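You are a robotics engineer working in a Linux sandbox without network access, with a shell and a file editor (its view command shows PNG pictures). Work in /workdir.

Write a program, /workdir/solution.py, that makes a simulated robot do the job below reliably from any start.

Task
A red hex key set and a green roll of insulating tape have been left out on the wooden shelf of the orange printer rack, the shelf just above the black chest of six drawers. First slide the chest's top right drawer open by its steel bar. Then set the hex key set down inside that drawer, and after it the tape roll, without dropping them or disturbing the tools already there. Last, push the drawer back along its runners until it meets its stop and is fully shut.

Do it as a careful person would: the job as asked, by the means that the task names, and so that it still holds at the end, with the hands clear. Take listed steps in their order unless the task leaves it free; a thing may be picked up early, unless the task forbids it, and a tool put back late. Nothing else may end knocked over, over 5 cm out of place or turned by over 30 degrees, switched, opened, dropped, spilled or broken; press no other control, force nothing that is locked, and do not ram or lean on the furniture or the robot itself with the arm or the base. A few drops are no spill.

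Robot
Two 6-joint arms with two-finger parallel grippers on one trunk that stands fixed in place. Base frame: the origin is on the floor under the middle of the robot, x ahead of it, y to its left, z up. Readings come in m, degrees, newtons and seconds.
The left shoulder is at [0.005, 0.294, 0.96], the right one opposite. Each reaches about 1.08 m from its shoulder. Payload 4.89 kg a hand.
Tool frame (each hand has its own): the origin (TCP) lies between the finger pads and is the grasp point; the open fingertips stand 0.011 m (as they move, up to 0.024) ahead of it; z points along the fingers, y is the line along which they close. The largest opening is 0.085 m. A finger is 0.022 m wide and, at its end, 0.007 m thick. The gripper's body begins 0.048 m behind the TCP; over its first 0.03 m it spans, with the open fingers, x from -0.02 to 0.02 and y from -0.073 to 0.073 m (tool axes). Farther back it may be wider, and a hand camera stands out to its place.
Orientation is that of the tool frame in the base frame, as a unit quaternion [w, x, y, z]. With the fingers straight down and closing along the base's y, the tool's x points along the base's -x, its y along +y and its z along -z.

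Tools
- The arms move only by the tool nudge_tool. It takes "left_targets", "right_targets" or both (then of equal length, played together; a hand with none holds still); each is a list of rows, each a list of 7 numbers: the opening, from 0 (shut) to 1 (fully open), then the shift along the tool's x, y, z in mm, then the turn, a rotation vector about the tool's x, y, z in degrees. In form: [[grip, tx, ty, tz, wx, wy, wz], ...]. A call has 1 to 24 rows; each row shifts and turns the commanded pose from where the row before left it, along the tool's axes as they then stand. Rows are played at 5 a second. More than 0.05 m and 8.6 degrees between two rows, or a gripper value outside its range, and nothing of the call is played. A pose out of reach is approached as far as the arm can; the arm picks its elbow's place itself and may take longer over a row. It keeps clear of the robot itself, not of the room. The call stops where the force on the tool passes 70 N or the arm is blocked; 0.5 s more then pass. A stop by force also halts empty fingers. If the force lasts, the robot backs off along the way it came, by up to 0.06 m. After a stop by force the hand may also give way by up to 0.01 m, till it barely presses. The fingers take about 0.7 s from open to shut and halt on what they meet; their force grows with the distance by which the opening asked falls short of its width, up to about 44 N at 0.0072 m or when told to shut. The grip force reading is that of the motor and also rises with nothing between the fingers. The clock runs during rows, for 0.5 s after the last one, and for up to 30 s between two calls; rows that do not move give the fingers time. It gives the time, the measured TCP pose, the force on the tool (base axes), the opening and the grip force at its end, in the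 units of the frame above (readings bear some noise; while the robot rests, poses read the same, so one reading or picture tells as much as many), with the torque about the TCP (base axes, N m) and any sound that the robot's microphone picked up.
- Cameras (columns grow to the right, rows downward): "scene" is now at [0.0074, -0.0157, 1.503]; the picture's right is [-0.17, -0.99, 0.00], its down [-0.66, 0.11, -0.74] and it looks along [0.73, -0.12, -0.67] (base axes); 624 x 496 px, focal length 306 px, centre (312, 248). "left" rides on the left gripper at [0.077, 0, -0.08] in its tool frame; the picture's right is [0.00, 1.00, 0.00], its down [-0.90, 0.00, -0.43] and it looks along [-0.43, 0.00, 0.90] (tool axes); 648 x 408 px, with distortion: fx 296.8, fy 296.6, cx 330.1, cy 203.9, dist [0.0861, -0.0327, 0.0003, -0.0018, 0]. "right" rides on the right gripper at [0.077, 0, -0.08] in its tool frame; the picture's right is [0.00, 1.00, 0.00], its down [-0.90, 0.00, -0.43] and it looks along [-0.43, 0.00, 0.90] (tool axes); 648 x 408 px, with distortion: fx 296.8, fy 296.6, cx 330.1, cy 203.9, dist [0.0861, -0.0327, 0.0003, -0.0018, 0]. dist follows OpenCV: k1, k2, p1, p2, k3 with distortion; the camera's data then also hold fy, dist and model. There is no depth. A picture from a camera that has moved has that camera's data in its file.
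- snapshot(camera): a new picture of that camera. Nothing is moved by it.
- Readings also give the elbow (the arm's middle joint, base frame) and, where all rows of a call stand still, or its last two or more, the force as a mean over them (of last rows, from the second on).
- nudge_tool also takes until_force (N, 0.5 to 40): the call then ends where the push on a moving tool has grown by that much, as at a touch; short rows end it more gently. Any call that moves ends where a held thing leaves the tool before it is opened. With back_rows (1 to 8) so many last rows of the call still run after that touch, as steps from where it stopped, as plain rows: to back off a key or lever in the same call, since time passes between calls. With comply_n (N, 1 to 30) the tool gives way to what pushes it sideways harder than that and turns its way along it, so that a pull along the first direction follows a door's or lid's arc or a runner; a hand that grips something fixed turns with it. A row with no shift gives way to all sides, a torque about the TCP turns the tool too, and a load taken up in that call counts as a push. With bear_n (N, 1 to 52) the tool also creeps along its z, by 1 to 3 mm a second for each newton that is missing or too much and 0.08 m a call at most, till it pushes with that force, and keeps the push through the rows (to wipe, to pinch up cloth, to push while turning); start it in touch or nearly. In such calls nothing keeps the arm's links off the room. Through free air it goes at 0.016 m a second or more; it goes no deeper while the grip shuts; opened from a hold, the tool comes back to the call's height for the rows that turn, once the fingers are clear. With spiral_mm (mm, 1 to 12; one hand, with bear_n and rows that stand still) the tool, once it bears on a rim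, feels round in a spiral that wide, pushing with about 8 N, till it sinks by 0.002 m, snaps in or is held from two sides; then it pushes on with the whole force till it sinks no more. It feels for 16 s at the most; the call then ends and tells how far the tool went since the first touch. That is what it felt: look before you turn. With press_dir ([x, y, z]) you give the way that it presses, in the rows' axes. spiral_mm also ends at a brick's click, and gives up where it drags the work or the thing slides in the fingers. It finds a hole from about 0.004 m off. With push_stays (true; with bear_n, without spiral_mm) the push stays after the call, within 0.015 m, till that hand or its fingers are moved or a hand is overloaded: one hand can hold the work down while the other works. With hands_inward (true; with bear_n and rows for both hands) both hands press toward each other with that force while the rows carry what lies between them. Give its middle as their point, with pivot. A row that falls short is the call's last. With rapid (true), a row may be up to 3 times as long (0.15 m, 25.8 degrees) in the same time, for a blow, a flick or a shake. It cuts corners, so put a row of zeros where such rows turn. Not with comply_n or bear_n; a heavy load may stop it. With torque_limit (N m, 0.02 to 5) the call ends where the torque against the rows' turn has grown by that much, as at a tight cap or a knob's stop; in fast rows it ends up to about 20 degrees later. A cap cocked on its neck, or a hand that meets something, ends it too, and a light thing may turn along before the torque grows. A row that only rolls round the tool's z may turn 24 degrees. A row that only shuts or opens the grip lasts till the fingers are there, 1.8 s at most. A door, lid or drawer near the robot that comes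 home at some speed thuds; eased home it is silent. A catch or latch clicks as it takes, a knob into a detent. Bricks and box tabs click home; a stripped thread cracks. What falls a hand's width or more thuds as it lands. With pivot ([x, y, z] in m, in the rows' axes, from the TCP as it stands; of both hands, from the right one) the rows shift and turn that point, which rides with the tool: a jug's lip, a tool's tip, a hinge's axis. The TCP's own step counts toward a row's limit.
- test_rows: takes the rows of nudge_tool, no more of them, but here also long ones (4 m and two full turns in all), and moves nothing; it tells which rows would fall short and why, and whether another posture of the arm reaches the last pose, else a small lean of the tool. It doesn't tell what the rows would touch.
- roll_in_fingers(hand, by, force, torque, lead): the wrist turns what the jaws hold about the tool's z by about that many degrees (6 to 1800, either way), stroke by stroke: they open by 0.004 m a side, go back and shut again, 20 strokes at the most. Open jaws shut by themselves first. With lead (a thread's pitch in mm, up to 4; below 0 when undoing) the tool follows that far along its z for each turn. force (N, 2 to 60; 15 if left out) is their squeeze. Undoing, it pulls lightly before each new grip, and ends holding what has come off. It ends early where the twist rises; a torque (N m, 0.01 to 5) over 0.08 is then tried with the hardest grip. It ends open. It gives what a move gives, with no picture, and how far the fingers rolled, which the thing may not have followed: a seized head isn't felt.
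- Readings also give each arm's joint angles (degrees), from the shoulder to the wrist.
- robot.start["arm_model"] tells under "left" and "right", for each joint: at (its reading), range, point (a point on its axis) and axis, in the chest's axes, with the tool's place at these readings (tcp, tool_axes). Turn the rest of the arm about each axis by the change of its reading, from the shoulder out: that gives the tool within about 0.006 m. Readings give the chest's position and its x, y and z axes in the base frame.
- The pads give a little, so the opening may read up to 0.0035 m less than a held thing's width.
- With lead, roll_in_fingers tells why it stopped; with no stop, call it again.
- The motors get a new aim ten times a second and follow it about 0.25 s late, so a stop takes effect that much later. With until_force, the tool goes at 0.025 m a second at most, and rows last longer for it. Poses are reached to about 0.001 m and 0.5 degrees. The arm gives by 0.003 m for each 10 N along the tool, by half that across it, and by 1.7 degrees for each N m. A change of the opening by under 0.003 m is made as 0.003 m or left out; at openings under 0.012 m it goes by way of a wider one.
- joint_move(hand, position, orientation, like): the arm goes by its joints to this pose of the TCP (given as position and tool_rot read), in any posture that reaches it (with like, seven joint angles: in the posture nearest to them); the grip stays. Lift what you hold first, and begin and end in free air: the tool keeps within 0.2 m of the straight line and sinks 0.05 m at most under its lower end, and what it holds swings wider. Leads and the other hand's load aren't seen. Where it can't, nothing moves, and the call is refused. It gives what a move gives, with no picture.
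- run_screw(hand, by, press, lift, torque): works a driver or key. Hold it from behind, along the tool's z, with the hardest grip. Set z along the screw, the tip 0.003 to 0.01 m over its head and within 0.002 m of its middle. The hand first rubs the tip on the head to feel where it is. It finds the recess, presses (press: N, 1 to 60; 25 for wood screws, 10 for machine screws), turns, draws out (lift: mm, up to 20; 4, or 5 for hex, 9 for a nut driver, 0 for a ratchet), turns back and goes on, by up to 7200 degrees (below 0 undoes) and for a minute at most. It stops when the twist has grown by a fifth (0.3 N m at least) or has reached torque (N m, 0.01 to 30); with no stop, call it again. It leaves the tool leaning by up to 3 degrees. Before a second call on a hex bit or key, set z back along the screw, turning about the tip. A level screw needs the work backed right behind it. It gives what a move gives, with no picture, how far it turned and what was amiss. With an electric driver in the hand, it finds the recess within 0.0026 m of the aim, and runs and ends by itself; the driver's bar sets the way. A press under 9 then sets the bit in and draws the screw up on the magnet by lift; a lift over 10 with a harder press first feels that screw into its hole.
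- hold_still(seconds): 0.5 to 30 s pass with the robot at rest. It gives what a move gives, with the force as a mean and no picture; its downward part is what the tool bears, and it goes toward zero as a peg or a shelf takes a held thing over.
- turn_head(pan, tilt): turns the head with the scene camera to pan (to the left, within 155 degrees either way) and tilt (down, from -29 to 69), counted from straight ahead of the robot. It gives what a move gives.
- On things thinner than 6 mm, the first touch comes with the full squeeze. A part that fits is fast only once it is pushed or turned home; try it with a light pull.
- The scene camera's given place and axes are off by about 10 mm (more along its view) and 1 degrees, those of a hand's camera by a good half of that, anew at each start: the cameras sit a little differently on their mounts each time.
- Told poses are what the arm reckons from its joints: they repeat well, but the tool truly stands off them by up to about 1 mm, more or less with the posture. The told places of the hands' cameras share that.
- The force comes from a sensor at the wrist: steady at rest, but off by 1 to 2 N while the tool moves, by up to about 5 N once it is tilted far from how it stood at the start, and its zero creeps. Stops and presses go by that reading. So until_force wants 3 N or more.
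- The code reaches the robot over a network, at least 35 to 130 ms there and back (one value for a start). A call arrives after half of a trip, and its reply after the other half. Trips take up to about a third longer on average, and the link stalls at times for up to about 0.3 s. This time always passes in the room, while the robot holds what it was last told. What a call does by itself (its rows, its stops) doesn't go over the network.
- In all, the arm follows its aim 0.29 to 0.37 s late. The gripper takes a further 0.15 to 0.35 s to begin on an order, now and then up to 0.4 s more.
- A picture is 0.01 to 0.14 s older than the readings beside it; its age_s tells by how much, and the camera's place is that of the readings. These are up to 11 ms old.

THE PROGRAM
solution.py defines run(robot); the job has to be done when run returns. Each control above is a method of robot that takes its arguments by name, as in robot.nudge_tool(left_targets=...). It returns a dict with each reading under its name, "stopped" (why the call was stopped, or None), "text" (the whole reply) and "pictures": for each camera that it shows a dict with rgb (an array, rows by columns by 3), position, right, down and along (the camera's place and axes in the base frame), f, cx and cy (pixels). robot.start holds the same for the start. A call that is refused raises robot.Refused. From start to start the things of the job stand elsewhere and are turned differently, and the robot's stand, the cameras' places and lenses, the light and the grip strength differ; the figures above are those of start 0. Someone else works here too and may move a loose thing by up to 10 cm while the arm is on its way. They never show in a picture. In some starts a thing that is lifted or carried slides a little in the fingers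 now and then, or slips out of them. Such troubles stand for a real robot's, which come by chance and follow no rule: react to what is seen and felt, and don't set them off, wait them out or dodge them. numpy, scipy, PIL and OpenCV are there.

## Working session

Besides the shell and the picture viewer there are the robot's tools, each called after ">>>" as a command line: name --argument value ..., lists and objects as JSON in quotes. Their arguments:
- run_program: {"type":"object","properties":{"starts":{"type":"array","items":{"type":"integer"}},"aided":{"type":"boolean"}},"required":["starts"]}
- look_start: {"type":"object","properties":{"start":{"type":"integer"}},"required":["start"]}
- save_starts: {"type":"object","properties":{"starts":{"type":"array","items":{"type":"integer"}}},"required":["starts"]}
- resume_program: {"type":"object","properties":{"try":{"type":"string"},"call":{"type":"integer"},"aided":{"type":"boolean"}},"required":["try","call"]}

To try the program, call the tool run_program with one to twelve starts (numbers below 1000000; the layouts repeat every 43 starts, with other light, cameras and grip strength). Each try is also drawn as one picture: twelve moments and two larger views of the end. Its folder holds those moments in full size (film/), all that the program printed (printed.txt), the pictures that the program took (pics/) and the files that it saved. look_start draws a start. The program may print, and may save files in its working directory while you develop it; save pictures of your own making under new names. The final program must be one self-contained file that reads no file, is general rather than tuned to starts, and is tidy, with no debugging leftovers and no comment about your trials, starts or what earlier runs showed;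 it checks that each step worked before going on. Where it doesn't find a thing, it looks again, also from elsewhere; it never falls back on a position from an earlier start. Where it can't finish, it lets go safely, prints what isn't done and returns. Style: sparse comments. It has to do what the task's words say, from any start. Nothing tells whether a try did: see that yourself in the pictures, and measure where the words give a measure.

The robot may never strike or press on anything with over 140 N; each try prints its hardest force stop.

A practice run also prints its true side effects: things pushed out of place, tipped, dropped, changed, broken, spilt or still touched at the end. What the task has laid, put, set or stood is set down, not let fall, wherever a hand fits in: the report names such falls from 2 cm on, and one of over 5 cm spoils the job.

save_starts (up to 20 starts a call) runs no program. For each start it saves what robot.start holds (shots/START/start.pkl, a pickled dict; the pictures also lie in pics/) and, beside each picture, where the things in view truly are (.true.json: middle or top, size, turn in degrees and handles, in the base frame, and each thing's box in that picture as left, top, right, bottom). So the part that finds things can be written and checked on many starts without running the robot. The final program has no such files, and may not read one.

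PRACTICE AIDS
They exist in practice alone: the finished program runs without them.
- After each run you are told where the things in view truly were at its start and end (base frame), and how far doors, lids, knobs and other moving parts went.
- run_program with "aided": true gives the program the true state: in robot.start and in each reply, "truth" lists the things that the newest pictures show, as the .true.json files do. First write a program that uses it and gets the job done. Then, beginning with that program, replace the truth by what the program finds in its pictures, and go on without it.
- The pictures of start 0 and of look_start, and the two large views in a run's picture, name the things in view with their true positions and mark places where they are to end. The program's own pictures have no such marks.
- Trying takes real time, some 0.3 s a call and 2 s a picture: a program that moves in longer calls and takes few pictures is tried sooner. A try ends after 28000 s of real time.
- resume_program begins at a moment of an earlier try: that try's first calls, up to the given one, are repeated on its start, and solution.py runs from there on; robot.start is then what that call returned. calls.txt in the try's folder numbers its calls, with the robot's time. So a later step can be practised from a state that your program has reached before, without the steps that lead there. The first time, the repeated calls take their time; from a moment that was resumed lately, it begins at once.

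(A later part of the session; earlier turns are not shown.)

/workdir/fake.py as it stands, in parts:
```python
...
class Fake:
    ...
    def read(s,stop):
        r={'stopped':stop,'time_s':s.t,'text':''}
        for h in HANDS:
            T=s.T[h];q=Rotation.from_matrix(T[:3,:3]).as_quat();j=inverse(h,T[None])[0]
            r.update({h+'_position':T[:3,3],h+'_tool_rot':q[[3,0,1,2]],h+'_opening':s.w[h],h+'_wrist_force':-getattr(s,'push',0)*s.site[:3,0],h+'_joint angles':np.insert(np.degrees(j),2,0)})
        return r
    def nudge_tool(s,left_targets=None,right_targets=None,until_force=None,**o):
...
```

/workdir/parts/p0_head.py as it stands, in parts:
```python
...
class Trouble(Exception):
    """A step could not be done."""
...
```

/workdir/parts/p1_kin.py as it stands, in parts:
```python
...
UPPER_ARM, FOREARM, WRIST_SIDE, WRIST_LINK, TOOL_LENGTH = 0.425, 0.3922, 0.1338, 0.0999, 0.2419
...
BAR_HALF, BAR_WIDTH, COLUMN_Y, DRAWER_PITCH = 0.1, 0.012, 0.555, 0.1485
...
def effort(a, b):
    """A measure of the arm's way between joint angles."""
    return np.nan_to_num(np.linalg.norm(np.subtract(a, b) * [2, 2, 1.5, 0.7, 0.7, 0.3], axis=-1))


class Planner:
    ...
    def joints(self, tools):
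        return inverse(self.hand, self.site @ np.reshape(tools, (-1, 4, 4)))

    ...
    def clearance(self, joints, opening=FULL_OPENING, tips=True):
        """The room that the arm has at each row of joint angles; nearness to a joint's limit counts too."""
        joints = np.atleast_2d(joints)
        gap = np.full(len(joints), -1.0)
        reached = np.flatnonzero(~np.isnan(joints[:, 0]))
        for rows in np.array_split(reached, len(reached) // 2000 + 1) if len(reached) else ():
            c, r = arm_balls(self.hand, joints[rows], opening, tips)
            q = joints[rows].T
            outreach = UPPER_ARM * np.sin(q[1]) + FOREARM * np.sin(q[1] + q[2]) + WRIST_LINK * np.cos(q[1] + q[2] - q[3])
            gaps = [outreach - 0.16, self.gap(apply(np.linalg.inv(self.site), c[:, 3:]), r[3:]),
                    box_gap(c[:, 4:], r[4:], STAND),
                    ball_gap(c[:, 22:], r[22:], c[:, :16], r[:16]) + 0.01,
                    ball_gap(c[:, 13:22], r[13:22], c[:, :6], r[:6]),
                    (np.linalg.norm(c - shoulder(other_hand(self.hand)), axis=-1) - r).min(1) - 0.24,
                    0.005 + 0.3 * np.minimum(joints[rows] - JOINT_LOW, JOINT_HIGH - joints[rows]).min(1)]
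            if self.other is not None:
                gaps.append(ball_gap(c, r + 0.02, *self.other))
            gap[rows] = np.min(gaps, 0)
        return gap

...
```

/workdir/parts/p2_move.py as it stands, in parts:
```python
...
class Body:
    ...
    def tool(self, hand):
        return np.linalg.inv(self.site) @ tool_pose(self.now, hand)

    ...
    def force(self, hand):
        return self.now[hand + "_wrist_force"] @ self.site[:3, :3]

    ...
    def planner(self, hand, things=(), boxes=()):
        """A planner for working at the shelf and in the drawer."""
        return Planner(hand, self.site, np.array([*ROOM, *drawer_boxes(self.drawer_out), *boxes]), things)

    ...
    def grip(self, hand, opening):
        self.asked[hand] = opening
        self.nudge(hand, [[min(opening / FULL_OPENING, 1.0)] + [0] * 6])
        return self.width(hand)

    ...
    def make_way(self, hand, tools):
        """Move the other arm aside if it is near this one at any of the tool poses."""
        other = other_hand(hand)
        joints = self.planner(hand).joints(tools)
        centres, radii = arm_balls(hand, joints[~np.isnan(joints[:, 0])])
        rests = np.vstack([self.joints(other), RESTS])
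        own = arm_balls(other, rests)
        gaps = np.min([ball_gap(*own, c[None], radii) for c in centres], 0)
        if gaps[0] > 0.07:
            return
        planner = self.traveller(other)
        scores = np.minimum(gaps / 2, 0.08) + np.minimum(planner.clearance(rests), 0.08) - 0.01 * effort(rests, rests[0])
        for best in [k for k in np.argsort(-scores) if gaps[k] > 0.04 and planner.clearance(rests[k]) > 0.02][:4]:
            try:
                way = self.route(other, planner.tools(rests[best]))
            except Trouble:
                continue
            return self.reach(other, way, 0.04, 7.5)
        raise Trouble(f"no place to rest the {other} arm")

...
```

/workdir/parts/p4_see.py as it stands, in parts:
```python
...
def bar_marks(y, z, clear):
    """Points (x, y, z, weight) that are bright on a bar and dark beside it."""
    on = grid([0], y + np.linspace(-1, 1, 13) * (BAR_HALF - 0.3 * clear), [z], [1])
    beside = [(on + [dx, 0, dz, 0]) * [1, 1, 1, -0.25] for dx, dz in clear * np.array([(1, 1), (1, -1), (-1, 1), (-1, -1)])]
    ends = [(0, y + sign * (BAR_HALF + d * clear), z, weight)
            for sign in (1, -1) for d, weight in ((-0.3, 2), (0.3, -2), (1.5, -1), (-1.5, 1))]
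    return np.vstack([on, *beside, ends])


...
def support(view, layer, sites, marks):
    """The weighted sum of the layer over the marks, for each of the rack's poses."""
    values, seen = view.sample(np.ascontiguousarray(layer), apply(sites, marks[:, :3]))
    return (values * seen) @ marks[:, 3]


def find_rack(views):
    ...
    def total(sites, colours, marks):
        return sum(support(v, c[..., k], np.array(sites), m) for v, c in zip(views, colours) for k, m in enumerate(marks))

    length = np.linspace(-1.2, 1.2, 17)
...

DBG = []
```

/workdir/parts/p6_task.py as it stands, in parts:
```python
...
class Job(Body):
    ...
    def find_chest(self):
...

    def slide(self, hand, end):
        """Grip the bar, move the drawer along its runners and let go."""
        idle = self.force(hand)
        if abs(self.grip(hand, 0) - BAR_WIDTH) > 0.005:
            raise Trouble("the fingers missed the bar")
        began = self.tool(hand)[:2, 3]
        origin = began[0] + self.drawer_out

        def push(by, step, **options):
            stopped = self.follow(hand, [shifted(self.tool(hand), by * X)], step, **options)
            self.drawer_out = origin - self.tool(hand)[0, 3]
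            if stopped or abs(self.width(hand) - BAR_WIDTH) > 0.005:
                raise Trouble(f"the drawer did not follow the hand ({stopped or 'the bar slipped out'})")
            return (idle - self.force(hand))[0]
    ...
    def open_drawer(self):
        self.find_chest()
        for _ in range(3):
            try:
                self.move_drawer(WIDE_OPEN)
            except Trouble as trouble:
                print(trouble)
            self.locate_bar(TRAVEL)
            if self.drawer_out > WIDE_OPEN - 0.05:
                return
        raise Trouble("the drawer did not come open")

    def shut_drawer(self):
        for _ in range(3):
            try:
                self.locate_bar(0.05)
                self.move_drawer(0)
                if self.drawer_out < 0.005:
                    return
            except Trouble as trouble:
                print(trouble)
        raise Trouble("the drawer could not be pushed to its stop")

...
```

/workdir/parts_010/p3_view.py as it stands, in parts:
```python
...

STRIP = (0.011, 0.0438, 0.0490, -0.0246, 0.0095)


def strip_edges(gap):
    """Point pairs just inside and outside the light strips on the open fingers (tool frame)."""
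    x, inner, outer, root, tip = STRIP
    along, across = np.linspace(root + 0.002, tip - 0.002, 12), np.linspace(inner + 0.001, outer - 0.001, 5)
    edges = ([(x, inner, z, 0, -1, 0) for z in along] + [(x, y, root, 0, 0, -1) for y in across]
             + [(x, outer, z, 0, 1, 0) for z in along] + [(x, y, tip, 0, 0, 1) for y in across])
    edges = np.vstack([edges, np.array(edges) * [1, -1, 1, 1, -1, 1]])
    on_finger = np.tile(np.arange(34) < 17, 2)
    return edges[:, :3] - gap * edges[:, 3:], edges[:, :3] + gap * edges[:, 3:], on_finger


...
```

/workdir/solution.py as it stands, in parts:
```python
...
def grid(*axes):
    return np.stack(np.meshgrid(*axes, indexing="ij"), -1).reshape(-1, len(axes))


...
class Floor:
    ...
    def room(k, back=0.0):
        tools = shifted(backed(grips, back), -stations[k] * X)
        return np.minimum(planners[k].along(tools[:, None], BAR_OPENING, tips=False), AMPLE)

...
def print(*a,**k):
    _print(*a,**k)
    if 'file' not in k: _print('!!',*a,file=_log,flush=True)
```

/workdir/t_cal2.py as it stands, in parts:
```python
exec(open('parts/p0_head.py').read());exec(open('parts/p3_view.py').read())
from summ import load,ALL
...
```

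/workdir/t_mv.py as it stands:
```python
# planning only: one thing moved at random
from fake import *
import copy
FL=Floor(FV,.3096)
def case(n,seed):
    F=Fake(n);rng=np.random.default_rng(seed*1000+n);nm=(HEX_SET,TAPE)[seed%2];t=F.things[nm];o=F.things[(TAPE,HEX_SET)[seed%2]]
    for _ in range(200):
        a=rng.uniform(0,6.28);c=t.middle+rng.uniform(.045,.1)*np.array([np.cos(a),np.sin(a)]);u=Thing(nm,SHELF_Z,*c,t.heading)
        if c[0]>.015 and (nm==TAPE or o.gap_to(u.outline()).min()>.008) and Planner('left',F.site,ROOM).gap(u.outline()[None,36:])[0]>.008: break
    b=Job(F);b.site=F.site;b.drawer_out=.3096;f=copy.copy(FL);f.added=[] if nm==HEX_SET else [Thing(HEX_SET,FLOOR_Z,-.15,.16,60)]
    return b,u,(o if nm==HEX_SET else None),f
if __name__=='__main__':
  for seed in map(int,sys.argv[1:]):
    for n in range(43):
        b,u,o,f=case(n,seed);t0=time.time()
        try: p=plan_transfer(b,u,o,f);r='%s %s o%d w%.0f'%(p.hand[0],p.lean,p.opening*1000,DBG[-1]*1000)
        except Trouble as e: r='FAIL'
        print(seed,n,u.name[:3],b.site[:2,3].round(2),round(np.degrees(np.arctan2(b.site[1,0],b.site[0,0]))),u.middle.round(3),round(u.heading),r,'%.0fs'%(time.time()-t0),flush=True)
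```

```bash
cd /workdir && cp -r parts parts_012 && python3 - <<'E'
import re
def sub(f,a,b,n=1):
    s=open(f).read(); assert s.count(a)>=1,(f,a); open(f,'w').write(s.replace(a,b))
f='parts/p6_task.py'
sub(f,'''    def slide(self, hand, end):
        """Grip the bar, move the drawer along its runners and let go."""
        idle = self.force(hand)
        if abs(self.grip(hand, 0) - BAR_WIDTH) > 0.005:
            raise Trouble("the fingers missed the bar")
        began''','''    def take_bar(self, hand):
        before = self.tool(hand)
        if abs(self.grip(hand, 0) - BAR_WIDTH) > 0.005:
            raise Trouble("the fingers missed the bar")
        closing = before[:3, 1]
        drawn = (self.tool(hand) - before)[:3, 3] @ closing
        if abs(drawn) > 0.005 and abs(closing[0]) > 0.3:
            self.drawer_out = max(self.drawer_out - drawn / closing[0], 0)
            raise Trouble("the bar lay off the middle of the fingers")

    def slide(self, hand, end):
        """Grip the bar, move the drawer along its runners and let go."""
        idle = self.force(hand)
        self.take_bar(hand)
        began''')
sub(f,'''        self.find_chest()
        for _ in range(3):''','''        self.find_chest()
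        for _ in range(5):''')
sub(f,'''    def shut_drawer(self):
        for _ in range(3):''','''    def shut_drawer(self):
        for _ in range(5):''')
for f in ('parts/p4_see.py','parts/p5_plan.py','parts/p6_task.py'):
    s=open(f).read()
    s=re.sub(r'^ *DBG\.append.*\n','',s,flags=re.M)
    s=s.replace('DBG = []\n','')
    open(f,'w').write(s)
E
cat > mk.sh <<'E'
#!/bin/bash
cd /workdir/parts
python3 - "$@" <<'P'
import sys
names=['p0_head.py','p1_kin.py','p3_view.py','p2_move.py','p4_see.py','p5_plan.py','p6_task.py']+sys.argv[1:]
open('../solution.py','w').write('\n\n\n'.join(open(n).read().strip('\n') for n in names)+'\n')
P
E
./mk.sh; grep -n DBG solution.py; awk 'length>120{print FILENAME": "FNR": "length}' solution.py; python3 -m pyflakes solution.py 2>&1 | head; python3 - <<'E'
import ast,re,collections
s=open('/workdir/solution.py').read()
t=ast.parse(s)
words=collections.Counter(re.findall(r'[A-Za-z_]\w*',s))
defs=set()
for n in ast.walk(t):
    if isinstance(n,(ast.FunctionDef,ast.ClassDef)): defs.add(n.name)
    if isinstance(n,ast.Name) and isinstance(n.ctx,ast.Store): defs.add(n.id)
    if isinstance(n,ast.arg): defs.add(n.arg)
    if isinstance(n,ast.Attribute) and isinstance(n.ctx,ast.Store): defs.add(n.attr)
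print('once:',[d for d in defs if words[d]<2])
for f in ast.walk(t):
    if isinstance(f,ast.FunctionDef):
        st={n.id for n in ast.walk(f) if isinstance(n,ast.Name) and isinstance(n.ctx,ast.Store)}|{a.arg for a in f.args.args}
        ld={n.id for n in ast.walk(f) if isinstance(n,ast.Name) and isinstance(n.ctx,ast.Load)}
        u=st-ld-{'_','self'}
        if u: print(f.name,u)
print(len(s.split('\n')))
E
grep -n "DBG" fake.py t_mv.py t_all.py | head
```

```text
solution.py: 263: 121
solution.py: 547: 121
solution.py: 609: 124
solution.py: 638: 122
python3.13: No module named pyflakes
once: []
1379
fake.py:73:        p=g['pt0'](*a);log.append('%s t%s o%d %s w%.0f'%(p.hand[0],p.lean,p.opening*1000,(p.spot*[100,100,1]).round().astype(int),DBG[-1]*1000));return p
fake.py:76:        h,st=g['ps0'](self,end);log.append('%s %s w%.0f'%(h[0],[(*BAR_LIES[np.abs(BAR_AXES-a).sum((1,2)).argmin()].tolist(),round(float(o),2)) for a,o in st],DBG[-1]*1000));return h,st
t_mv.py:16:        try: p=plan_transfer(b,u,o,f);r='%s %s o%d w%.0f'%(p.hand[0],p.lean,p.opening*1000,DBG[-1]*1000)
```

```bash
cd /workdir && python3 - <<'E'
def sub(f,a,b):
    s=open(f).read(); assert s.count(a)==1,(f,a); open(f,'w').write(s.replace(a,b))
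sub('parts/p1_kin.py','''            q = joints[rows].T
            outreach = UPPER_ARM * np.sin(q[1]) + FOREARM * np.sin(q[1] + q[2]) + WRIST_LINK * np.cos(q[1] + q[2] - q[3])
''','''            _, q2, q3, q4, _, _ = joints[rows].T
            outreach = UPPER_ARM * np.sin(q2) + FOREARM * np.sin(q2 + q3) + WRIST_LINK * np.cos(q2 + q3 - q4)
''')
sub('parts/p2_move.py','''        scores = np.minimum(gaps / 2, 0.08) + np.minimum(planner.clearance(rests), 0.08) - 0.01 * effort(rests, rests[0])
        for best in [k for k in np.argsort(-scores) if gaps[k] > 0.04 and planner.clearance(rests[k]) > 0.02][:4]:
''','''        room = planner.clearance(rests)
        scores = np.minimum(gaps / 2, 0.08) + np.minimum(room, 0.08) - 0.01 * effort(rests, rests[0])
        for best in [k for k in np.argsort(-scores) if gaps[k] > 0.04 and room[k] > 0.02][:4]:
''')
sub('parts/p4_see.py','''    beside = [(on + [dx, 0, dz, 0]) * [1, 1, 1, -0.25] for dx, dz in clear * np.array([(1, 1), (1, -1), (-1, 1), (-1, -1)])]
''','''    beside = [(on + [dx, 0, dz, 0]) * [1, 1, 1, -0.25] for dx, dz in grid([clear, -clear], [clear, -clear])]
''')
sub('parts/p4_see.py','''        return sum(support(v, c[..., k], np.array(sites), m) for v, c in zip(views, colours) for k, m in enumerate(marks))
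''','''        return sum(support(view, layers[..., k], np.array(sites), points)
                   for view, layers in zip(views, colours) for k, points in enumerate(marks))
''')
sub('parts/p3_view.py','''STRIP = (0.011, 0.0438, 0.0490, -0.0246, 0.0095)


def strip_edges(gap):
    """Point pairs just inside and outside the light strips on the open fingers (tool frame)."""
    x, inner, outer, root, tip = STRIP
''','''def strip_edges(gap):
    """Point pairs just inside and outside the light strips on the open fingers (tool frame)."""
    x, inner, outer, root, tip = 0.011, 0.0438, 0.0490, -0.0246, 0.0095
''')
E
./mk.sh; awk 'length>120{print FILENAME": "FNR": "length}' solution.py; grep -n "#" solution.py | cut -c1-140; sed -i 's/,DBG\[-1\]\*1000/,0/' fake.py t_mv.py; cat fk.sh; timeout 500 python3 fake.py 36 37 38 2>&1 | cut -c1-250
```

```text
74:# ---------------------------------------------------------------- arms and room
86:# Boxes as x, y and z ranges.
91:ROOM = np.array([[(-0.022, 1), (-3, 3), (0.845, SHELF_Z)],      # beam and shelf
92:                 [(FRONT_X, 1), (-3, 3), (0, 0.85)],            # chest
93:                 [(-0.008, 1), (0.45, 0.66), (0, 0.77)],        # its other bars
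95:                 [(-0.050, 1), (-3, -0.28), (0, 0.85)],         # printers below
96:                 [(-0.220, 1), (-3, -0.245), (0.86, 0.96)],     # foam aprons
97:                 [(0.008, 1), (-3, 0.224), (0.94, 1.8)],        # printers above
99:                 [(-0.035, 1), (0.83, 0.95), (0, 3)],           # upright
100:                 [(-0.022, 1), (-3, 3), (1.68, 3)],             # upper shelf
101:                 [(-0.400, 1), (-3, 3), (1.80, 3)],             # open doors on it
102:                 [(-3, -1.30), (0.88, 3), (0, 0.98)],           # workbench
103:                 [(0.000, 1), (0.95, 3), (0.3, 1.3)],           # next bay
104:                 [(0.022, 0.080), (0.755, 0.83), (0.94, 1.23)],   # spray can
105:                 [(0.190, 1), (0.465, 0.58), (0.94, 1.25)],     # bottle
106:                 [(0.215, 1), (0.220, 0.35), (0.94, 1.16)],     # brace
107:                 [(0.280, 1), (0.220, 0.85), (0.94, 1.30)],     # dryer
109:# Upright cylinders as x, y, radius and top.
318:# ---------------------------------------------------------------- pictures
416:# ---------------------------------------------------------------- moving
585:# ---------------------------------------------------------------- finding the rack
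687:# ---------------------------------------------------------------- finding the things
690:# Length, width, height and the radius of the corners.
846:# ---------------------------------------------------------------- planning the work
882:    # Square and low-pitched grips are best; the beam allows steep ones only once the drawer is partly out.
897:# A grip's lean: its tilt about the line along which the fingers close, its roll across that line,
898:# and how far it is from the thing's middle.
916:    # The fingertips' lower corners come to the thing's middle, just clear of the surface.
967:    # A tool in the drawer may stand as high as its sides, so the hand's body keeps off them too.
1063:# ---------------------------------------------------------------- the job
1098:    # -- the drawer
1173:            # The runners tell the rack's heading better than the pictures do.
1219:    # -- the things
1297:            # It has slid in the fingers or hangs askew: a firmer touch lays it flat.
export OMP_NUM_THREADS=1 OPENBLAS_NUM_THREADS=1; (python3 fake.py $(seq 0 21) > /tmp/f1.txt 2>&1 &  python3 fake.py $(seq 22 42) > /tmp/f2.txt 2>&1; wait); cat /tmp/f1.txt /tmp/f2.txt | tr -s ' ' | tr -d ','
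36 | cpu 4 t 123 min 15 | r [(-15, 0, 0, 0.27), (0, 5, 0, 0.31)] w0 | l t[12  0  0] o66 [-15  16 210] w0 | l t[-24   0   0] o85 [-15   6 300] w0
37 | cpu 4 t 140 min 23 | r [(0, 5, 0, 0.08), (0, 50, 0, 0.31)] w0 | l t[-12   0   0] o66 [-14   4 300] w0 | l t[-12   0   0] o85 [-15  15  60] w0
38 | cpu 5 t 150 min 8 | r [(0, -8, 0, 0.12), (0, 20, 0, 0.31)] w0 | r t[36  0  0] o66 [-14   4 120] w0 | l t[-24   0   0] o85 [-15  15  60] w0
     ('right', array([-0.14,  0.05,  0.71]), array([  22.,   58.,   89.,  177.,  111., -148.]))
```

>>> run_program --starts '[201,251,252,253,255,256,257]' --aided false

```text
start 201: the program ran to its end; ended at 204 s after 94 calls; force stops 0; side effects: none; picture: runs/013_start201/film.png
truly, at the start (base frame, m): top right drawer middle [0.995, -0.644, 0.718], slid to 0.0 (shut 0.0, open 0.33); insulating tape middle [0.875, -0.342, 0.954], turned -163.0 degrees; printer eleven door middle [0.83, -0.618, 1.165], turned to 0.0 degrees (shut 0.0, open 125.0)
truly, at the end (base frame, m): top right drawer middle [0.995, -0.644, 0.718], slid to -0.0 (shut 0.0, open 0.33); printer eleven power switch middle [0.833, -0.791, 0.968], turned to 9.0 degrees (shut -9.0, open 9.0); middle right drawer middle [0.995, -0.644, 0.57], slid to 0.0 (shut 0.0, open 0.33); filament spool middle [0.875, -0.969, 0.66], turned 180.0 degrees; printer eleven door middle [0.83, -0.618, 1.165], turned to 0.0 degrees (shut 0.0, open 125.0); bottom right drawer middle [0.995, -0.644, 0.422], slid to 0.0 (shut 0.0, open 0.33)
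truly, parts that move: top right drawer slides from 0 (shut) to 330 (open) mm: 0 at the start, 0 to 304.5 on the way, -0 at the end; printer eleven door turns from 0 (shut) to 125 (open) degrees: 0 at the start, 0 to 0 on the way, 0 at the end; printer eleven print bed slides from 0 (shut) to 215 (open) mm: 88 at the start, 88 to 88 on the way, 88 at the end; middle right drawer slides from 0 (shut) to 330 (open) mm: 0 at the start, 0 to 0 on the way, 0 at the end; bottom right drawer slides from 0 (shut) to 330 (open) mm: 0 at the start, 0 to 0 on the way, 0 at the end; dryer lid turns from 0 (shut) to 100 (open) degrees: -0 at the start, -0 to -0 on the way, -0 at the end; top left drawer slides from 0 (shut) to 330 (open) mm: 0 at the start, 0 to 0 on the way, 0 at the end; middle left drawer slides from 0 (shut) to 330 (open) mm: 0 at the start, 0 to 0 on the way, 0 at the end
the drawer did not follow the hand (stopped in row 19 (right hand): the held thing left the tool; the commanded pose is now the measured one)

start 251: the program ran to its end; ended at 185 s after 88 calls; force stops 0; side effects: none; picture: runs/013_start251/film.png
truly, at the start (base frame, m): top right drawer middle [1.089, 0.106, 0.718], slid to 0.0 (shut 0.0, open 0.33); hex key set middle [0.686, 0.332, 0.959], turned 45.0 degrees; insulating tape middle [0.773, 0.234, 0.954], turned 80.0 degrees; spray trigger middle [0.778, 0.479, 1.183], turned to -0.0 degrees (shut 0.0, open 24.0); filament coil middle [0.576, 0.524, 1.029], turned -45.0 degrees; filament spool middle [0.574, 0.522, 0.977], turned -5.0 degrees; adhesive spray can middle [0.445, 0.573, 1.071], turned -45.0 degrees; alcohol spray bottle middle [0.752, 0.513, 1.095], turned -53.0 degrees
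truly, at the end (base frame, m): top right drawer middle [1.089, 0.106, 0.718], slid to -0.0 (shut 0.0, open 0.33); hex key set middle [1.072, 0.141, 0.696], turned -41.0 degrees; insulating tape middle [0.973, 0.196, 0.691], turned 80.0 degrees; cross screwdriver middle [1.125, -0.012, 0.697], turned -49.0 degrees; printer eleven door middle [0.953, 0.008, 1.165], turned to 0.0 degrees (shut 0.0, open 125.0); middle right drawer middle [1.089, 0.106, 0.57], slid to 0.0 (shut 0.0, open 0.33); glue stick middle [1.182, 0.129, 0.73], turned -45.0 degrees; pliers middle [1.056, 0.248, 0.69], turned -45.0 degrees; filament spool middle [1.233, -0.208, 0.66], turned -135.0 degrees; bottom right drawer middle [1.089, 0.106, 0.422], slid to 0.0 (shut 0.0, open 0.33)
truly, parts that move: top right drawer slides from 0 (shut) to 330 (open) mm: 0 at the start, 0 to 309 on the way, -0 at the end; spray trigger turns from 0 (shut) to 24 (open) degrees: -0 at the start, -0 to -0 on the way, -0 at the end; printer eleven door turns from 0 (shut) to 125 (open) degrees: 0 at the start, 0 to 0 on the way, 0 at the end; printer eleven print bed slides from 0 (shut) to 215 (open) mm: 88 at the start, 88 to 88 on the way, 88 at the end; middle right drawer slides from 0 (shut) to 330 (open) mm: 0 at the start, 0 to 0 on the way, 0 at the end; bottom right drawer slides from 0 (shut) to 330 (open) mm: 0 at the start, 0 to 0 on the way, 0 at the end; dryer power switch turns from -9 (shut) to 9 (open) degrees: 9 at the start, 9 to 9 on the way, 9 at the end; dryer lid turns from 0 (shut) to 100 (open) degrees: -0 at the start, -0 to -0 on the way, -0 at the end

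start 252: the program ran to its end; ended at 180 s after 78 calls; force stops 0; side effects: none; picture: runs/013_start252/film.png
truly, at the start (base frame, m): top right drawer middle [0.995, -0.245, 0.718], slid to 0.0 (shut 0.0, open 0.33); hex key set middle [0.892, 0.198, 0.959], turned 145.0 degrees; insulating tape middle [0.85, 0.065, 0.954], turned 58.0 degrees; printer eleven door middle [0.83, -0.218, 1.165], turned to 0.0 degrees (shut 0.0, open 125.0); printer eleven power switch middle [0.833, -0.391, 0.968], turned to 9.0 degrees (shut -9.0, open 9.0); printer twelve door middle [0.834, -0.671, 1.165], turned to 0.0 degrees (shut 0.0, open 125.0); left feeder slot dial middle [0.833, -0.322, 1.458], turned to 150.0 degrees (shut 0.0, open 150.0); right feeder slot dial middle [0.838, -0.511, 1.458], turned to 0.0 degrees (shut 0.0, open 150.0); taped foam apron middle [0.717, -0.68, 0.92], its own corners [[0.603, -0.5, 0.877], [0.603, -0.86, 0.878], [0.835, -0.86, 0.948], [0.835, -0.5, 0.948]], 97% lying open; pen pot middle [0.996, -0.236, 1.224], turned -87.0 degrees
truly, at the end (base frame, m): top right drawer middle [0.995, -0.245, 0.718], slid to 0.0 (shut 0.0, open 0.33); hex key set middle [0.992, -0.201, 0.696], turned 120.0 degrees; insulating tape middle [0.976, -0.084, 0.691], turned 177.0 degrees; cross screwdriver middle [0.937, -0.355, 0.697], turned -94.0 degrees; middle right drawer middle [0.995, -0.245, 0.57], slid to 0.0 (shut 0.0, open 0.33); glue stick middle [1.077, -0.295, 0.73], turned -90.0 degrees; pliers middle [1.072, -0.121, 0.69], turned -90.0 degrees; printer eleven door middle [0.83, -0.218, 1.165], turned to 0.0 degrees (shut 0.0, open 125.0); bottom right drawer middle [0.995, -0.245, 0.422], slid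 to 0.0 (shut 0.0, open 0.33)
truly, parts that move: top right drawer slides from 0 (shut) to 330 (open) mm: 0 at the start, 0 to 306 on the way, 0 at the end; printer eleven door turns from 0 (shut) to 125 (open) degrees: 0 at the start, 0 to 0 on the way, 0 at the end; printer eleven power switch turns from -9 (shut) to 9 (open) degrees: 9 at the start, 9 to 9 on the way, 9 at the end; printer twelve door turns from 0 (shut) to 125 (open) degrees: 0 at the start, 0 to 0 on the way, 0 at the end; left feeder slot dial turns from 0 (shut) to 150 (open) degrees: 150 at the start, 150 to 150 on the way, 150 at the end; right feeder slot dial turns from 0 (shut) to 150 (open) degrees: 0 at the start, 0 to 0 on the way, 0 at the end; printer eleven print bed slides from 0 (shut) to 215 (open) mm: 88 at the start, 88 to 88 on the way, 88 at the end; middle right drawer slides from 0 (shut) to 330 (open) mm: 0 at the start, 0 to 0 on the way, 0 at the end

start 253: the program ran to its end; ended at 176 s after 81 calls; force stops 0; side effects: none; picture: runs/013_start253/film.png
truly, at the start (base frame, m): top right drawer middle [1.018, 0.106, 0.718], slid to 0.0 (shut 0.0, open 0.33); hex key set middle [0.636, 0.343, 0.959], turned 6.0 degrees; insulating tape middle [0.718, 0.23, 0.954], turned -77.0 degrees; spray trigger middle [0.707, 0.479, 1.183], turned to -0.0 degrees (shut 0.0, open 24.0); filament coil middle [0.506, 0.524, 1.029], turned -45.0 degrees; filament spool middle [0.503, 0.522, 0.977], turned -5.0 degrees; alcohol spray bottle middle [0.681, 0.513, 1.095], turned -53.0 degrees; adhesive can spray button middle [0.375, 0.573, 1.211], slid to -0.0 (shut 0.0, open 0.003); adhesive spray can middle [0.375, 0.573, 1.071], turned -45.0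 degrees; printed brace middle [0.862, 0.354, 1.046], turned -45.0 degrees; printer eleven door middle [0.883, 0.008, 1.165], turned to 0.0 degrees (shut 0.0, open 125.0)
truly, at the end (base frame, m): top right drawer middle [1.018, 0.106, 0.718], slid to -0.0 (shut 0.0, open 0.33); hex key set middle [0.892, 0.209, 0.696], turned 105.0 degrees; insulating tape middle [0.966, 0.135, 0.691], turned -32.0 degrees; cross screwdriver middle [1.055, -0.012, 0.697], turned -49.0 degrees; printer eleven power switch middle [1.007, -0.112, 0.968], turned to 9.0 degrees (shut -9.0, open 9.0); middle right drawer middle [1.018, 0.106, 0.57], slid to 0.0 (shut 0.0, open 0.33); glue stick middle [1.111, 0.129, 0.73], turned -45.0 degrees; pliers middle [0.985, 0.248, 0.69], turned -45.0 degrees; filament spool middle [1.162, -0.208, 0.66], turned -135.0 degrees; bottom right drawer middle [1.018, 0.106, 0.422], slid to 0.0 (shut 0.0, open 0.33); printer eleven door middle [0.883, 0.008, 1.165], turned to 0.0 degrees (shut 0.0, open 125.0)
truly, parts that move: top right drawer slides from 0 (shut) to 330 (open) mm: 0 at the start, 0 to 310.1 on the way, -0 at the end; spray trigger turns from 0 (shut) to 24 (open) degrees: -0 at the start, -0 to -0 on the way, -0 at the end; adhesive can spray button slides from 0 (shut) to 3 (open) mm: -0 at the start, -0 to -0 on the way, -0 at the end; printer eleven door turns from 0 (shut) to 125 (open) degrees: 0 at the start, 0 to 0 on the way, 0 at the end; printer eleven power switch turns from -9 (shut) to 9 (open) degrees: 9 at the start, 9 to 9 on the way, 9 at the end; dryer dry key slides from 0 (shut) to 2 (open) mm: -0 at the start, -0 to -0 on the way, -0 at the end; middle right drawer slides from 0 (shut) to 330 (open) mm: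 0 at the start, 0 to 0 on the way, 0 at the end; bottom right drawer slides from 0 (shut) to 330 (open) mm: 0 at the start, 0 to 0 on the way, 0 at the end

start 255: the program ran to its end; ended at 182 s after 83 calls; force stops 0; side effects: none; picture: runs/013_start255/film.png
truly, at the start (base frame, m): top right drawer middle [0.895, -0.244, 0.718], slid to 0.0 (shut 0.0, open 0.33); hex key set middle [0.794, 0.201, 0.959], turned 43.0 degrees; insulating tape middle [0.744, 0.058, 0.954], turned 160.0 degrees; printer eleven door middle [0.73, -0.218, 1.165], turned to 0.0 degrees (shut 0.0, open 125.0); printer eleven print key middle [0.729, -0.249, 1.369], slid to -0.0 (shut 0.0, open 0.002); printer eleven bed key middle [0.729, -0.223, 1.369], slid to -0.0 (shut 0.0, open 0.002); printer eleven load key middle [0.729, -0.197, 1.369], slid to -0.0 (shut 0.0, open 0.002); printer eleven power switch middle [0.733, -0.391, 0.968], turned to 9.0 degrees (shut -9.0, open 9.0); filament spool middle [0.825, 0.413, 0.977], turned -50.0 degrees; filament coil middle [0.828, 0.413, 1.029], turned -90.0 degrees; pen pot middle [0.896, -0.236, 1.224], turned -87.0 degrees; alcohol spray bottle middle [0.944, 0.281, 1.095], turned -98.0 degrees; printer twelve door middle [0.734, -0.671, 1.165], turned to 0.0 degrees (shut 0.0, open 125.0)
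truly, at the end (base frame, m): top right drawer middle [0.895, -0.244, 0.718], slid to -0.0 (shut 0.0, open 0.33); hex key set middle [0.877, -0.087, 0.696], turned 60.0 degrees; insulating tape middle [0.878, -0.193, 0.691], turned -169.0 degrees; cross screwdriver middle [0.837, -0.355, 0.697], turned -94.0 degrees; printer eleven power switch middle [0.733, -0.391, 0.968], turned to 9.0 degrees (shut -9.0, open 9.0); middle right drawer middle [0.895, -0.244, 0.57], slid to 0.0 (shut 0.0, open 0.33); glue stick middle [0.977, -0.295, 0.73], turned -90.0 degrees; pliers middle [0.972, -0.121, 0.69], turned -90.0 degrees; filament spool middle [0.775, -0.569, 0.66], turned 180.0 degrees; printer eleven door middle [0.73, -0.218, 1.165], turned to 0.0 degrees (shut 0.0, open 125.0); bottom right drawer middle [0.895, -0.244, 0.422], slid to 0.0 (shut 0.0, open 0.33); torch middle [1.087, -0.244, 0.704], turned -90.0 degrees
truly, parts that move: top right drawer slides from 0 (shut) to 330 (open) mm: 0 at the start, 0 to 285.2 on the way, -0 at the end; printer eleven door turns from 0 (shut) to 125 (open) degrees: 0 at the start, 0 to 0 on the way, 0 at the end; printer eleven print key slides from 0 (shut) to 2 (open) mm: -0 at the start, -0 to -0 on the way, -0 at the end; printer eleven bed key slides from 0 (shut) to 2 (open) mm: -0 at the start, -0 to -0 on the way, -0 at the end; printer eleven load key slides from 0 (shut) to 2 (open) mm: -0 at the start, -0 to -0 on the way, -0 at the end; printer eleven power switch turns from -9 (shut) to 9 (open) degrees: 9 at the start, 9 to 9 on the way, 9 at the end; printer twelve door turns from 0 (shut) to 125 (open) degrees: 0 at the start, 0 to 0 on the way, 0 at the end; printer eleven print bed slides from 0 (shut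) to 215 (open) mm: 88 at the start, 88 to 88 on the way, 88 at the end

start 256: the program ran to its end; ended at 203 s after 92 calls; force stops 0; side effects: none; picture: runs/013_start256/film.png
truly, at the start (base frame, m): top right drawer middle [0.995, -0.245, 0.718], slid to 0.0 (shut 0.0, open 0.33); hex key set middle [0.916, 0.178, 0.959], turned -165.0 degrees; insulating tape middle [0.898, 0.068, 0.954], turned -108.0 degrees; printer eleven door middle [0.83, -0.218, 1.165], turned to 0.0 degrees (shut 0.0, open 125.0); printer eleven print key middle [0.829, -0.249, 1.369], slid to -0.0 (shut 0.0, open 0.002); printer eleven bed key middle [0.829, -0.223, 1.369], slid to -0.0 (shut 0.0, open 0.002); printer eleven load key middle [0.829, -0.197, 1.369], slid to -0.0 (shut 0.0, open 0.002); printer eleven power switch middle [0.833, -0.391, 0.968], turned to 9.0 degrees (shut -9.0, open 9.0); left feeder slot dial middle [0.833, -0.322, 1.458], turned to 150.0 degrees (shut 0.0, open 150.0); pen pot middle [0.996, -0.236, 1.224], turned -87.0 degrees
truly, at the end (base frame, m): top right drawer middle [0.995, -0.245, 0.718], slid to 0.0 (shut 0.0, open 0.33); hex key set middle [0.992, -0.204, 0.696], turned 120.0 degrees; insulating tape middle [0.992, -0.099, 0.691], turned -20.0 degrees; cross screwdriver middle [0.937, -0.355, 0.697], turned -94.0 degrees; printer eleven power switch middle [0.833, -0.391, 0.968], turned to 9.0 degrees (shut -9.0, open 9.0); middle right drawer middle [0.995, -0.245, 0.57], slid to 0.0 (shut 0.0, open 0.33); glue stick middle [1.077, -0.295, 0.73], turned -90.0 degrees; pliers middle [1.072, -0.121, 0.69], turned -90.0 degrees; filament spool middle [0.875, -0.569, 0.66], turned 180.0 degrees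; printer eleven door middle [0.83, -0.218, 1.165], turned to 0.0 degrees (shut 0.0, open 125.0); bottom right drawer middle [0.995, -0.245, 0.422], slid to 0.0 (shut 0.0, open 0.33); torch middle [1.187, -0.245, 0.704], turned -90.0 degrees
truly, parts that move: top right drawer slides from 0 (shut) to 330 (open) mm: 0 at the start, 0 to 307.8 on the way, 0 at the end; printer eleven door turns from 0 (shut) to 125 (open) degrees: 0 at the start, 0 to 0 on the way, 0 at the end; printer eleven print key slides from 0 (shut) to 2 (open) mm: -0 at the start, -0 to -0 on the way, -0 at the end; printer eleven bed key slides from 0 (shut) to 2 (open) mm: -0 at the start, -0 to -0 on the way, -0 at the end; printer eleven load key slides from 0 (shut) to 2 (open) mm: -0 at the start, -0 to -0 on the way, -0 at the end; printer eleven power switch turns from -9 (shut) to 9 (open) degrees: 9 at the start, 9 to 9 on the way, 9 at the end; left feeder slot dial turns from 0 (shut) to 150 (open) degrees: 150 at the start, 150 to 150 on the way, 150 at the end; printer eleven print bed slides from 0 (shut) to 215 (open) mm: 88 at the start, 88 to 88 on the way, 88 at the end

start 257: the program ran to its end; ended at 183 s after 81 calls; force stops 0; side effects: none; picture: runs/013_start257/film.png
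truly, at the start (base frame, m): top right drawer middle [0.995, -0.245, 0.718], slid to 0.0 (shut 0.0, open 0.33); hex key set middle [0.87, 0.2, 0.959], turned 0.0 degrees; insulating tape middle [0.899, 0.121, 0.954], turned -53.0 degrees; printer eleven door middle [0.83, -0.218, 1.165], turned to 0.0 degrees (shut 0.0, open 125.0); printer eleven power switch middle [0.833, -0.391, 0.968], turned to 9.0 degrees (shut -9.0, open 9.0); printer eleven print key middle [0.829, -0.249, 1.369], slid to -0.0 (shut 0.0, open 0.002); printer eleven bed key middle [0.829, -0.223, 1.369], slid to -0.0 (shut 0.0, open 0.002); printer eleven load key middle [0.829, -0.197, 1.369], slid to -0.0 (shut 0.0, open 0.002); left feeder slot dial middle [0.833, -0.322, 1.458], turned to 150.0 degrees (shut 0.0, open 150.0); pen pot middle [0.996, -0.236, 1.224], turned -87.0 degrees; printer twelve door middle [0.834, -0.671, 1.165], turned to 0.0 degrees (shut 0.0, open 125.0); right feeder slot dial middle [0.838, -0.511, 1.458], turned to 0.0 degrees (shut 0.0, open 150.0)
truly, at the end (base frame, m): top right drawer middle [0.995, -0.245, 0.718], slid to -0.0 (shut 0.0, open 0.33); hex key set middle [1.009, -0.224, 0.696], turned -60.0 degrees; insulating tape middle [0.978, -0.101, 0.691], turned -8.0 degrees; cross screwdriver middle [0.937, -0.355, 0.697], turned -94.0 degrees; printer eleven power switch middle [0.833, -0.391, 0.968], turned to 9.0 degrees (shut -9.0, open 9.0); middle right drawer middle [0.995, -0.245, 0.57], slid to 0.0 (shut 0.0, open 0.33); glue stick middle [1.077, -0.295, 0.73], turned -90.0 degrees; pliers middle [1.072, -0.121, 0.69], turned -90.0 degrees; printer eleven door middle [0.83, -0.218, 1.165], turned to 0.0 degrees (shut 0.0, open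 125.0); bottom right drawer middle [0.995, -0.245, 0.422], slid to 0.0 (shut 0.0, open 0.33)
truly, parts that move: top right drawer slides from 0 (shut) to 330 (open) mm: 0 at the start, 0 to 306.6 on the way, -0 at the end; printer eleven door turns from 0 (shut) to 125 (open) degrees: 0 at the start, 0 to 0 on the way, 0 at the end; printer eleven power switch turns from -9 (shut) to 9 (open) degrees: 9 at the start, 9 to 9 on the way, 9 at the end; printer eleven print key slides from 0 (shut) to 2 (open) mm: -0 at the start, -0 to -0 on the way, -0 at the end; printer eleven bed key slides from 0 (shut) to 2 (open) mm: -0 at the start, -0 to -0 on the way, -0 at the end; printer eleven load key slides from 0 (shut) to 2 (open) mm: -0 at the start, -0 to -0 on the way, -0 at the end; left feeder slot dial turns from 0 (shut) to 150 (open) degrees: 150 at the start, 150 to 150 on the way, 150 at the end; printer twelve door turns from 0 (shut) to 125 (open) degrees: 0 at the start, 0 to 0 on the way, 0 at the end
```

```bash
cd /workdir && ls runs/013_start201 runs/013_start201/pics | head -50; sed -n 1,30p runs/013_start201/calls.txt | cut -c1-330
```

```text
runs/013_start201:
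calls.txt
film
film.png
pics
printed.txt
solution.py

runs/013_start201/pics:
000_left.json
000_left.png
000_right.json
000_right.png
000_scene.json
000_scene.png
003_right.json
003_right.png
025_right.json
025_right.png
037_right.json
037_right.png
041_right.json
041_right.png
043_right.json
043_right.png
049_right.json
049_right.png
051_right.json
051_right.png
056_right.json
056_right.png
058_right.json
058_right.png
061_right.json
061_right.png
073_right.json
073_right.png
076_right.json
076_right.png
080_right.json
080_right.png
082_right.json
082_right.png
085_right.json
085_right.png
096_right.json
096_right.png
100_right.json
100_right.png
1 5.1 s nudge_tool
2 5.1 s snapshot
3 7.4 s nudge_tool
4 11.6 s nudge_tool
5 12.9 s nudge_tool
6 15.2 s nudge_tool
7 16.1 s nudge_tool
8 17.4 s nudge_tool
9 19.6 s nudge_tool
10 20.5 s nudge_tool
11 21.5 s nudge_tool
12 23.2 s nudge_tool
13 25.6 s nudge_tool
14 26.9 s nudge_tool
15 31.1 s nudge_tool
16 32.6 s nudge_tool
17 34.4 s nudge_tool
18 38.1 s nudge_tool
19 38.2 s snapshot
20 42.0 s nudge_tool
21 44.1 s nudge_tool
22 45.4 s nudge_tool
23 47.4 s nudge_tool
24 48.3 s nudge_tool
25 50.1 s nudge_tool
26 51.8 s nudge_tool
27 55.4 s nudge_tool
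28 55.5 s snapshot
29 61.2 s nudge_tool
30 62.3 s nudge_tool
```

View /workdir/runs/013_start201/film.png

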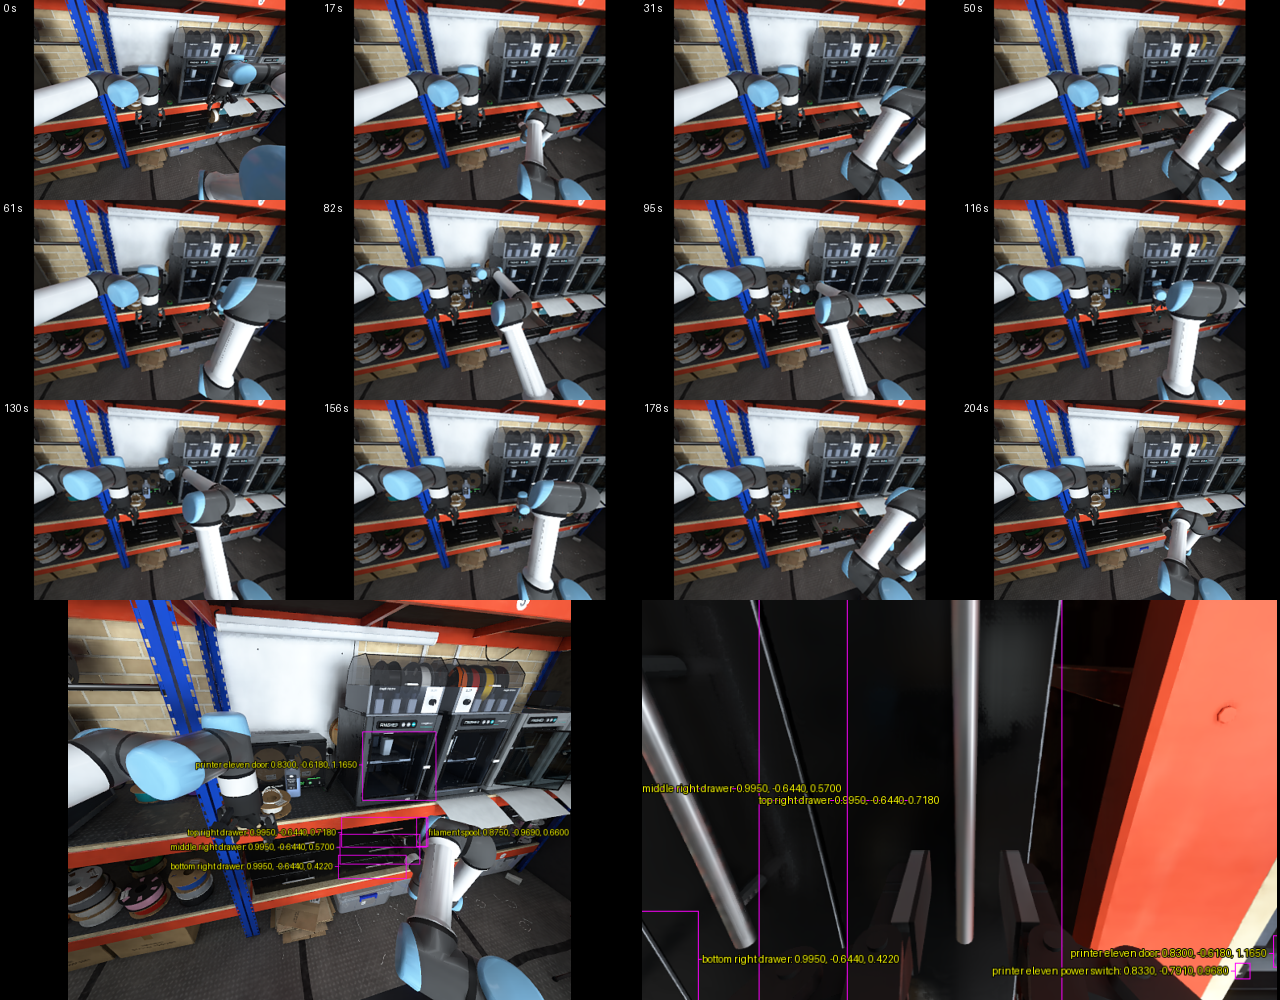

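```bash
cd /workdir && cp solution.py solution_013.py && cat > solution.py <<'E'
import numpy as np
def slid(robot):
    r=robot.snapshot(camera="right")
    for t in r["truth"]:
        if "top right" in str(t.get("name","")):
            return t
def run(robot):
    s=robot.start
    print({k:v for k,v in s.items() if k.startswith('right_')})
    t0=slid(robot);print(t0)
    x0=s["right_position"][0];m0=t0["middle"][0]
    def go(step,n,**o):
        r=robot.nudge_tool(right_targets=[[0,0,0,step,0,0,0]]*n,**o)
        t=slid(robot)
        print('step',step,'n',n,o,'t',r['time_s'],'tool %.1f'%(1000*(x0-r["right_position"][0])),'drawer %.1f'%(1000*(m0-t["middle"][0])),'F',r["right_wrist_force"],'grip',r["right_grasp_force"],'w',r["right_opening"],r["stopped"])
        return r
    def regrip():
        robot.nudge_tool(right_targets=[[0.33,0,0,0,0,0,0]])
        t=slid(robot);r=robot.hold_still(seconds=0.5)
        d=1000*((x0-r["right_position"][0])-(m0-t["middle"][0]))
        robot.nudge_tool(right_targets=[[0.33,0,0,d,0,0,0]])
        robot.nudge_tool(right_targets=[[0,0,0,0,0,0,0]])
        go(0,1)
    go(-2,20,comply_n=6);go(0,10);regrip()
    go(-5,8,comply_n=6);regrip()
    go(-12,4,comply_n=6);regrip()
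    go(-24,2,comply_n=6);regrip()
E
```

```text
(no output)
```

>>> resume_program --try "013_start201" --call 8 --aided true

```text
start 201: the program crashed; ended at 18 s after 1 calls; force stops 0; side effects: chest right top is still touched; picture: runs/014_start201/film.png
truly, at the start (base frame, m): top right drawer middle [0.995, -0.644, 0.718], slid to 0.0 (shut 0.0, open 0.33); insulating tape middle [0.875, -0.342, 0.954], turned -163.0 degrees; printer eleven door middle [0.83, -0.618, 1.165], turned to 0.0 degrees (shut 0.0, open 125.0)
truly, at the end (base frame, m): top right drawer middle [0.995, -0.644, 0.718], slid to 0.0 (shut 0.0, open 0.33); insulating tape middle [0.875, -0.342, 0.954], turned -163.0 degrees; middle right drawer middle [0.995, -0.644, 0.57], slid to 0.0 (shut 0.0, open 0.33); bottom right drawer middle [0.995, -0.644, 0.422], slid to 0.0 (shut 0.0, open 0.33); printer eleven door middle [0.83, -0.618, 1.165], turned to 0.0 degrees (shut 0.0, open 125.0)
truly, parts that move: top right drawer slides from 0 (shut) to 330 (open) mm: 0 at the start, 0 to 0 on the way, 0 at the end; printer eleven door turns from 0 (shut) to 125 (open) degrees: 0 at the start, 0 to 0 on the way, 0 at the end; printer eleven print bed slides from 0 (shut) to 215 (open) mm: 88 at the start, 88 to 88 on the way, 88 at the end; middle right drawer slides from 0 (shut) to 330 (open) mm: 0 at the start, 0 to 0 on the way, 0 at the end; bottom right drawer slides from 0 (shut) to 330 (open) mm: 0 at the start, 0 to 0 on the way, 0 at the end
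{'right_position': [0.8192, -0.6447, 0.7619], 'right_tool_rot': [0.501, 0.497, 0.5, 0.502], 'right_wrist_force': [2.1, -2.9, 0.9], 'right_mean force': [2.1, -3.31, 1.16], 'right_ft_torque': [0.03, 0.32, 0.5], 'right_opening': 0.0117, 'right_grasp_force': 21.6, 'right_joint angles': [-37.3, 80.5, 0.0, 80.2, 251.1, 52.4, 90.1], 'right_elbow': [0.3979, -0.6691, 1.0301]}
{'name': 'top right drawer', 'centre': [0.995, -0.644, 0.718], 'handles': [[0.819, -0.644, 0.762]], 'moves': 'slides', 'axis': [-1.0, 0.0, 0.0], 'now': 0.0, 'shut_open': [0.0, 0.33]}
Traceback (most recent call last):
  File "solution.py", line 11, in run
    x0=s["right_position"][0];m0=t0["middle"][0]
                                 ~~^^^^^^^^^^
KeyError: 'middle'
```

```bash
cd /workdir && sed -i 's/t0\["middle"\]\[0\]/-t0["now"]/; s/t\["middle"\]\[0\]/(-t["now"])/g' solution.py && grep -n now solution.py | cut -c1-120
```

```text
11:    x0=s["right_position"][0];m0=-t0["now"]
15:        print('step',step,'n',n,o,'t',r['time_s'],'tool %.1f'%(1000*(x0-r["right_position"][0])),'drawer %.1f'%(1000*
20:        d=1000*((x0-r["right_position"][0])-(m0-(-t["now"])))
```

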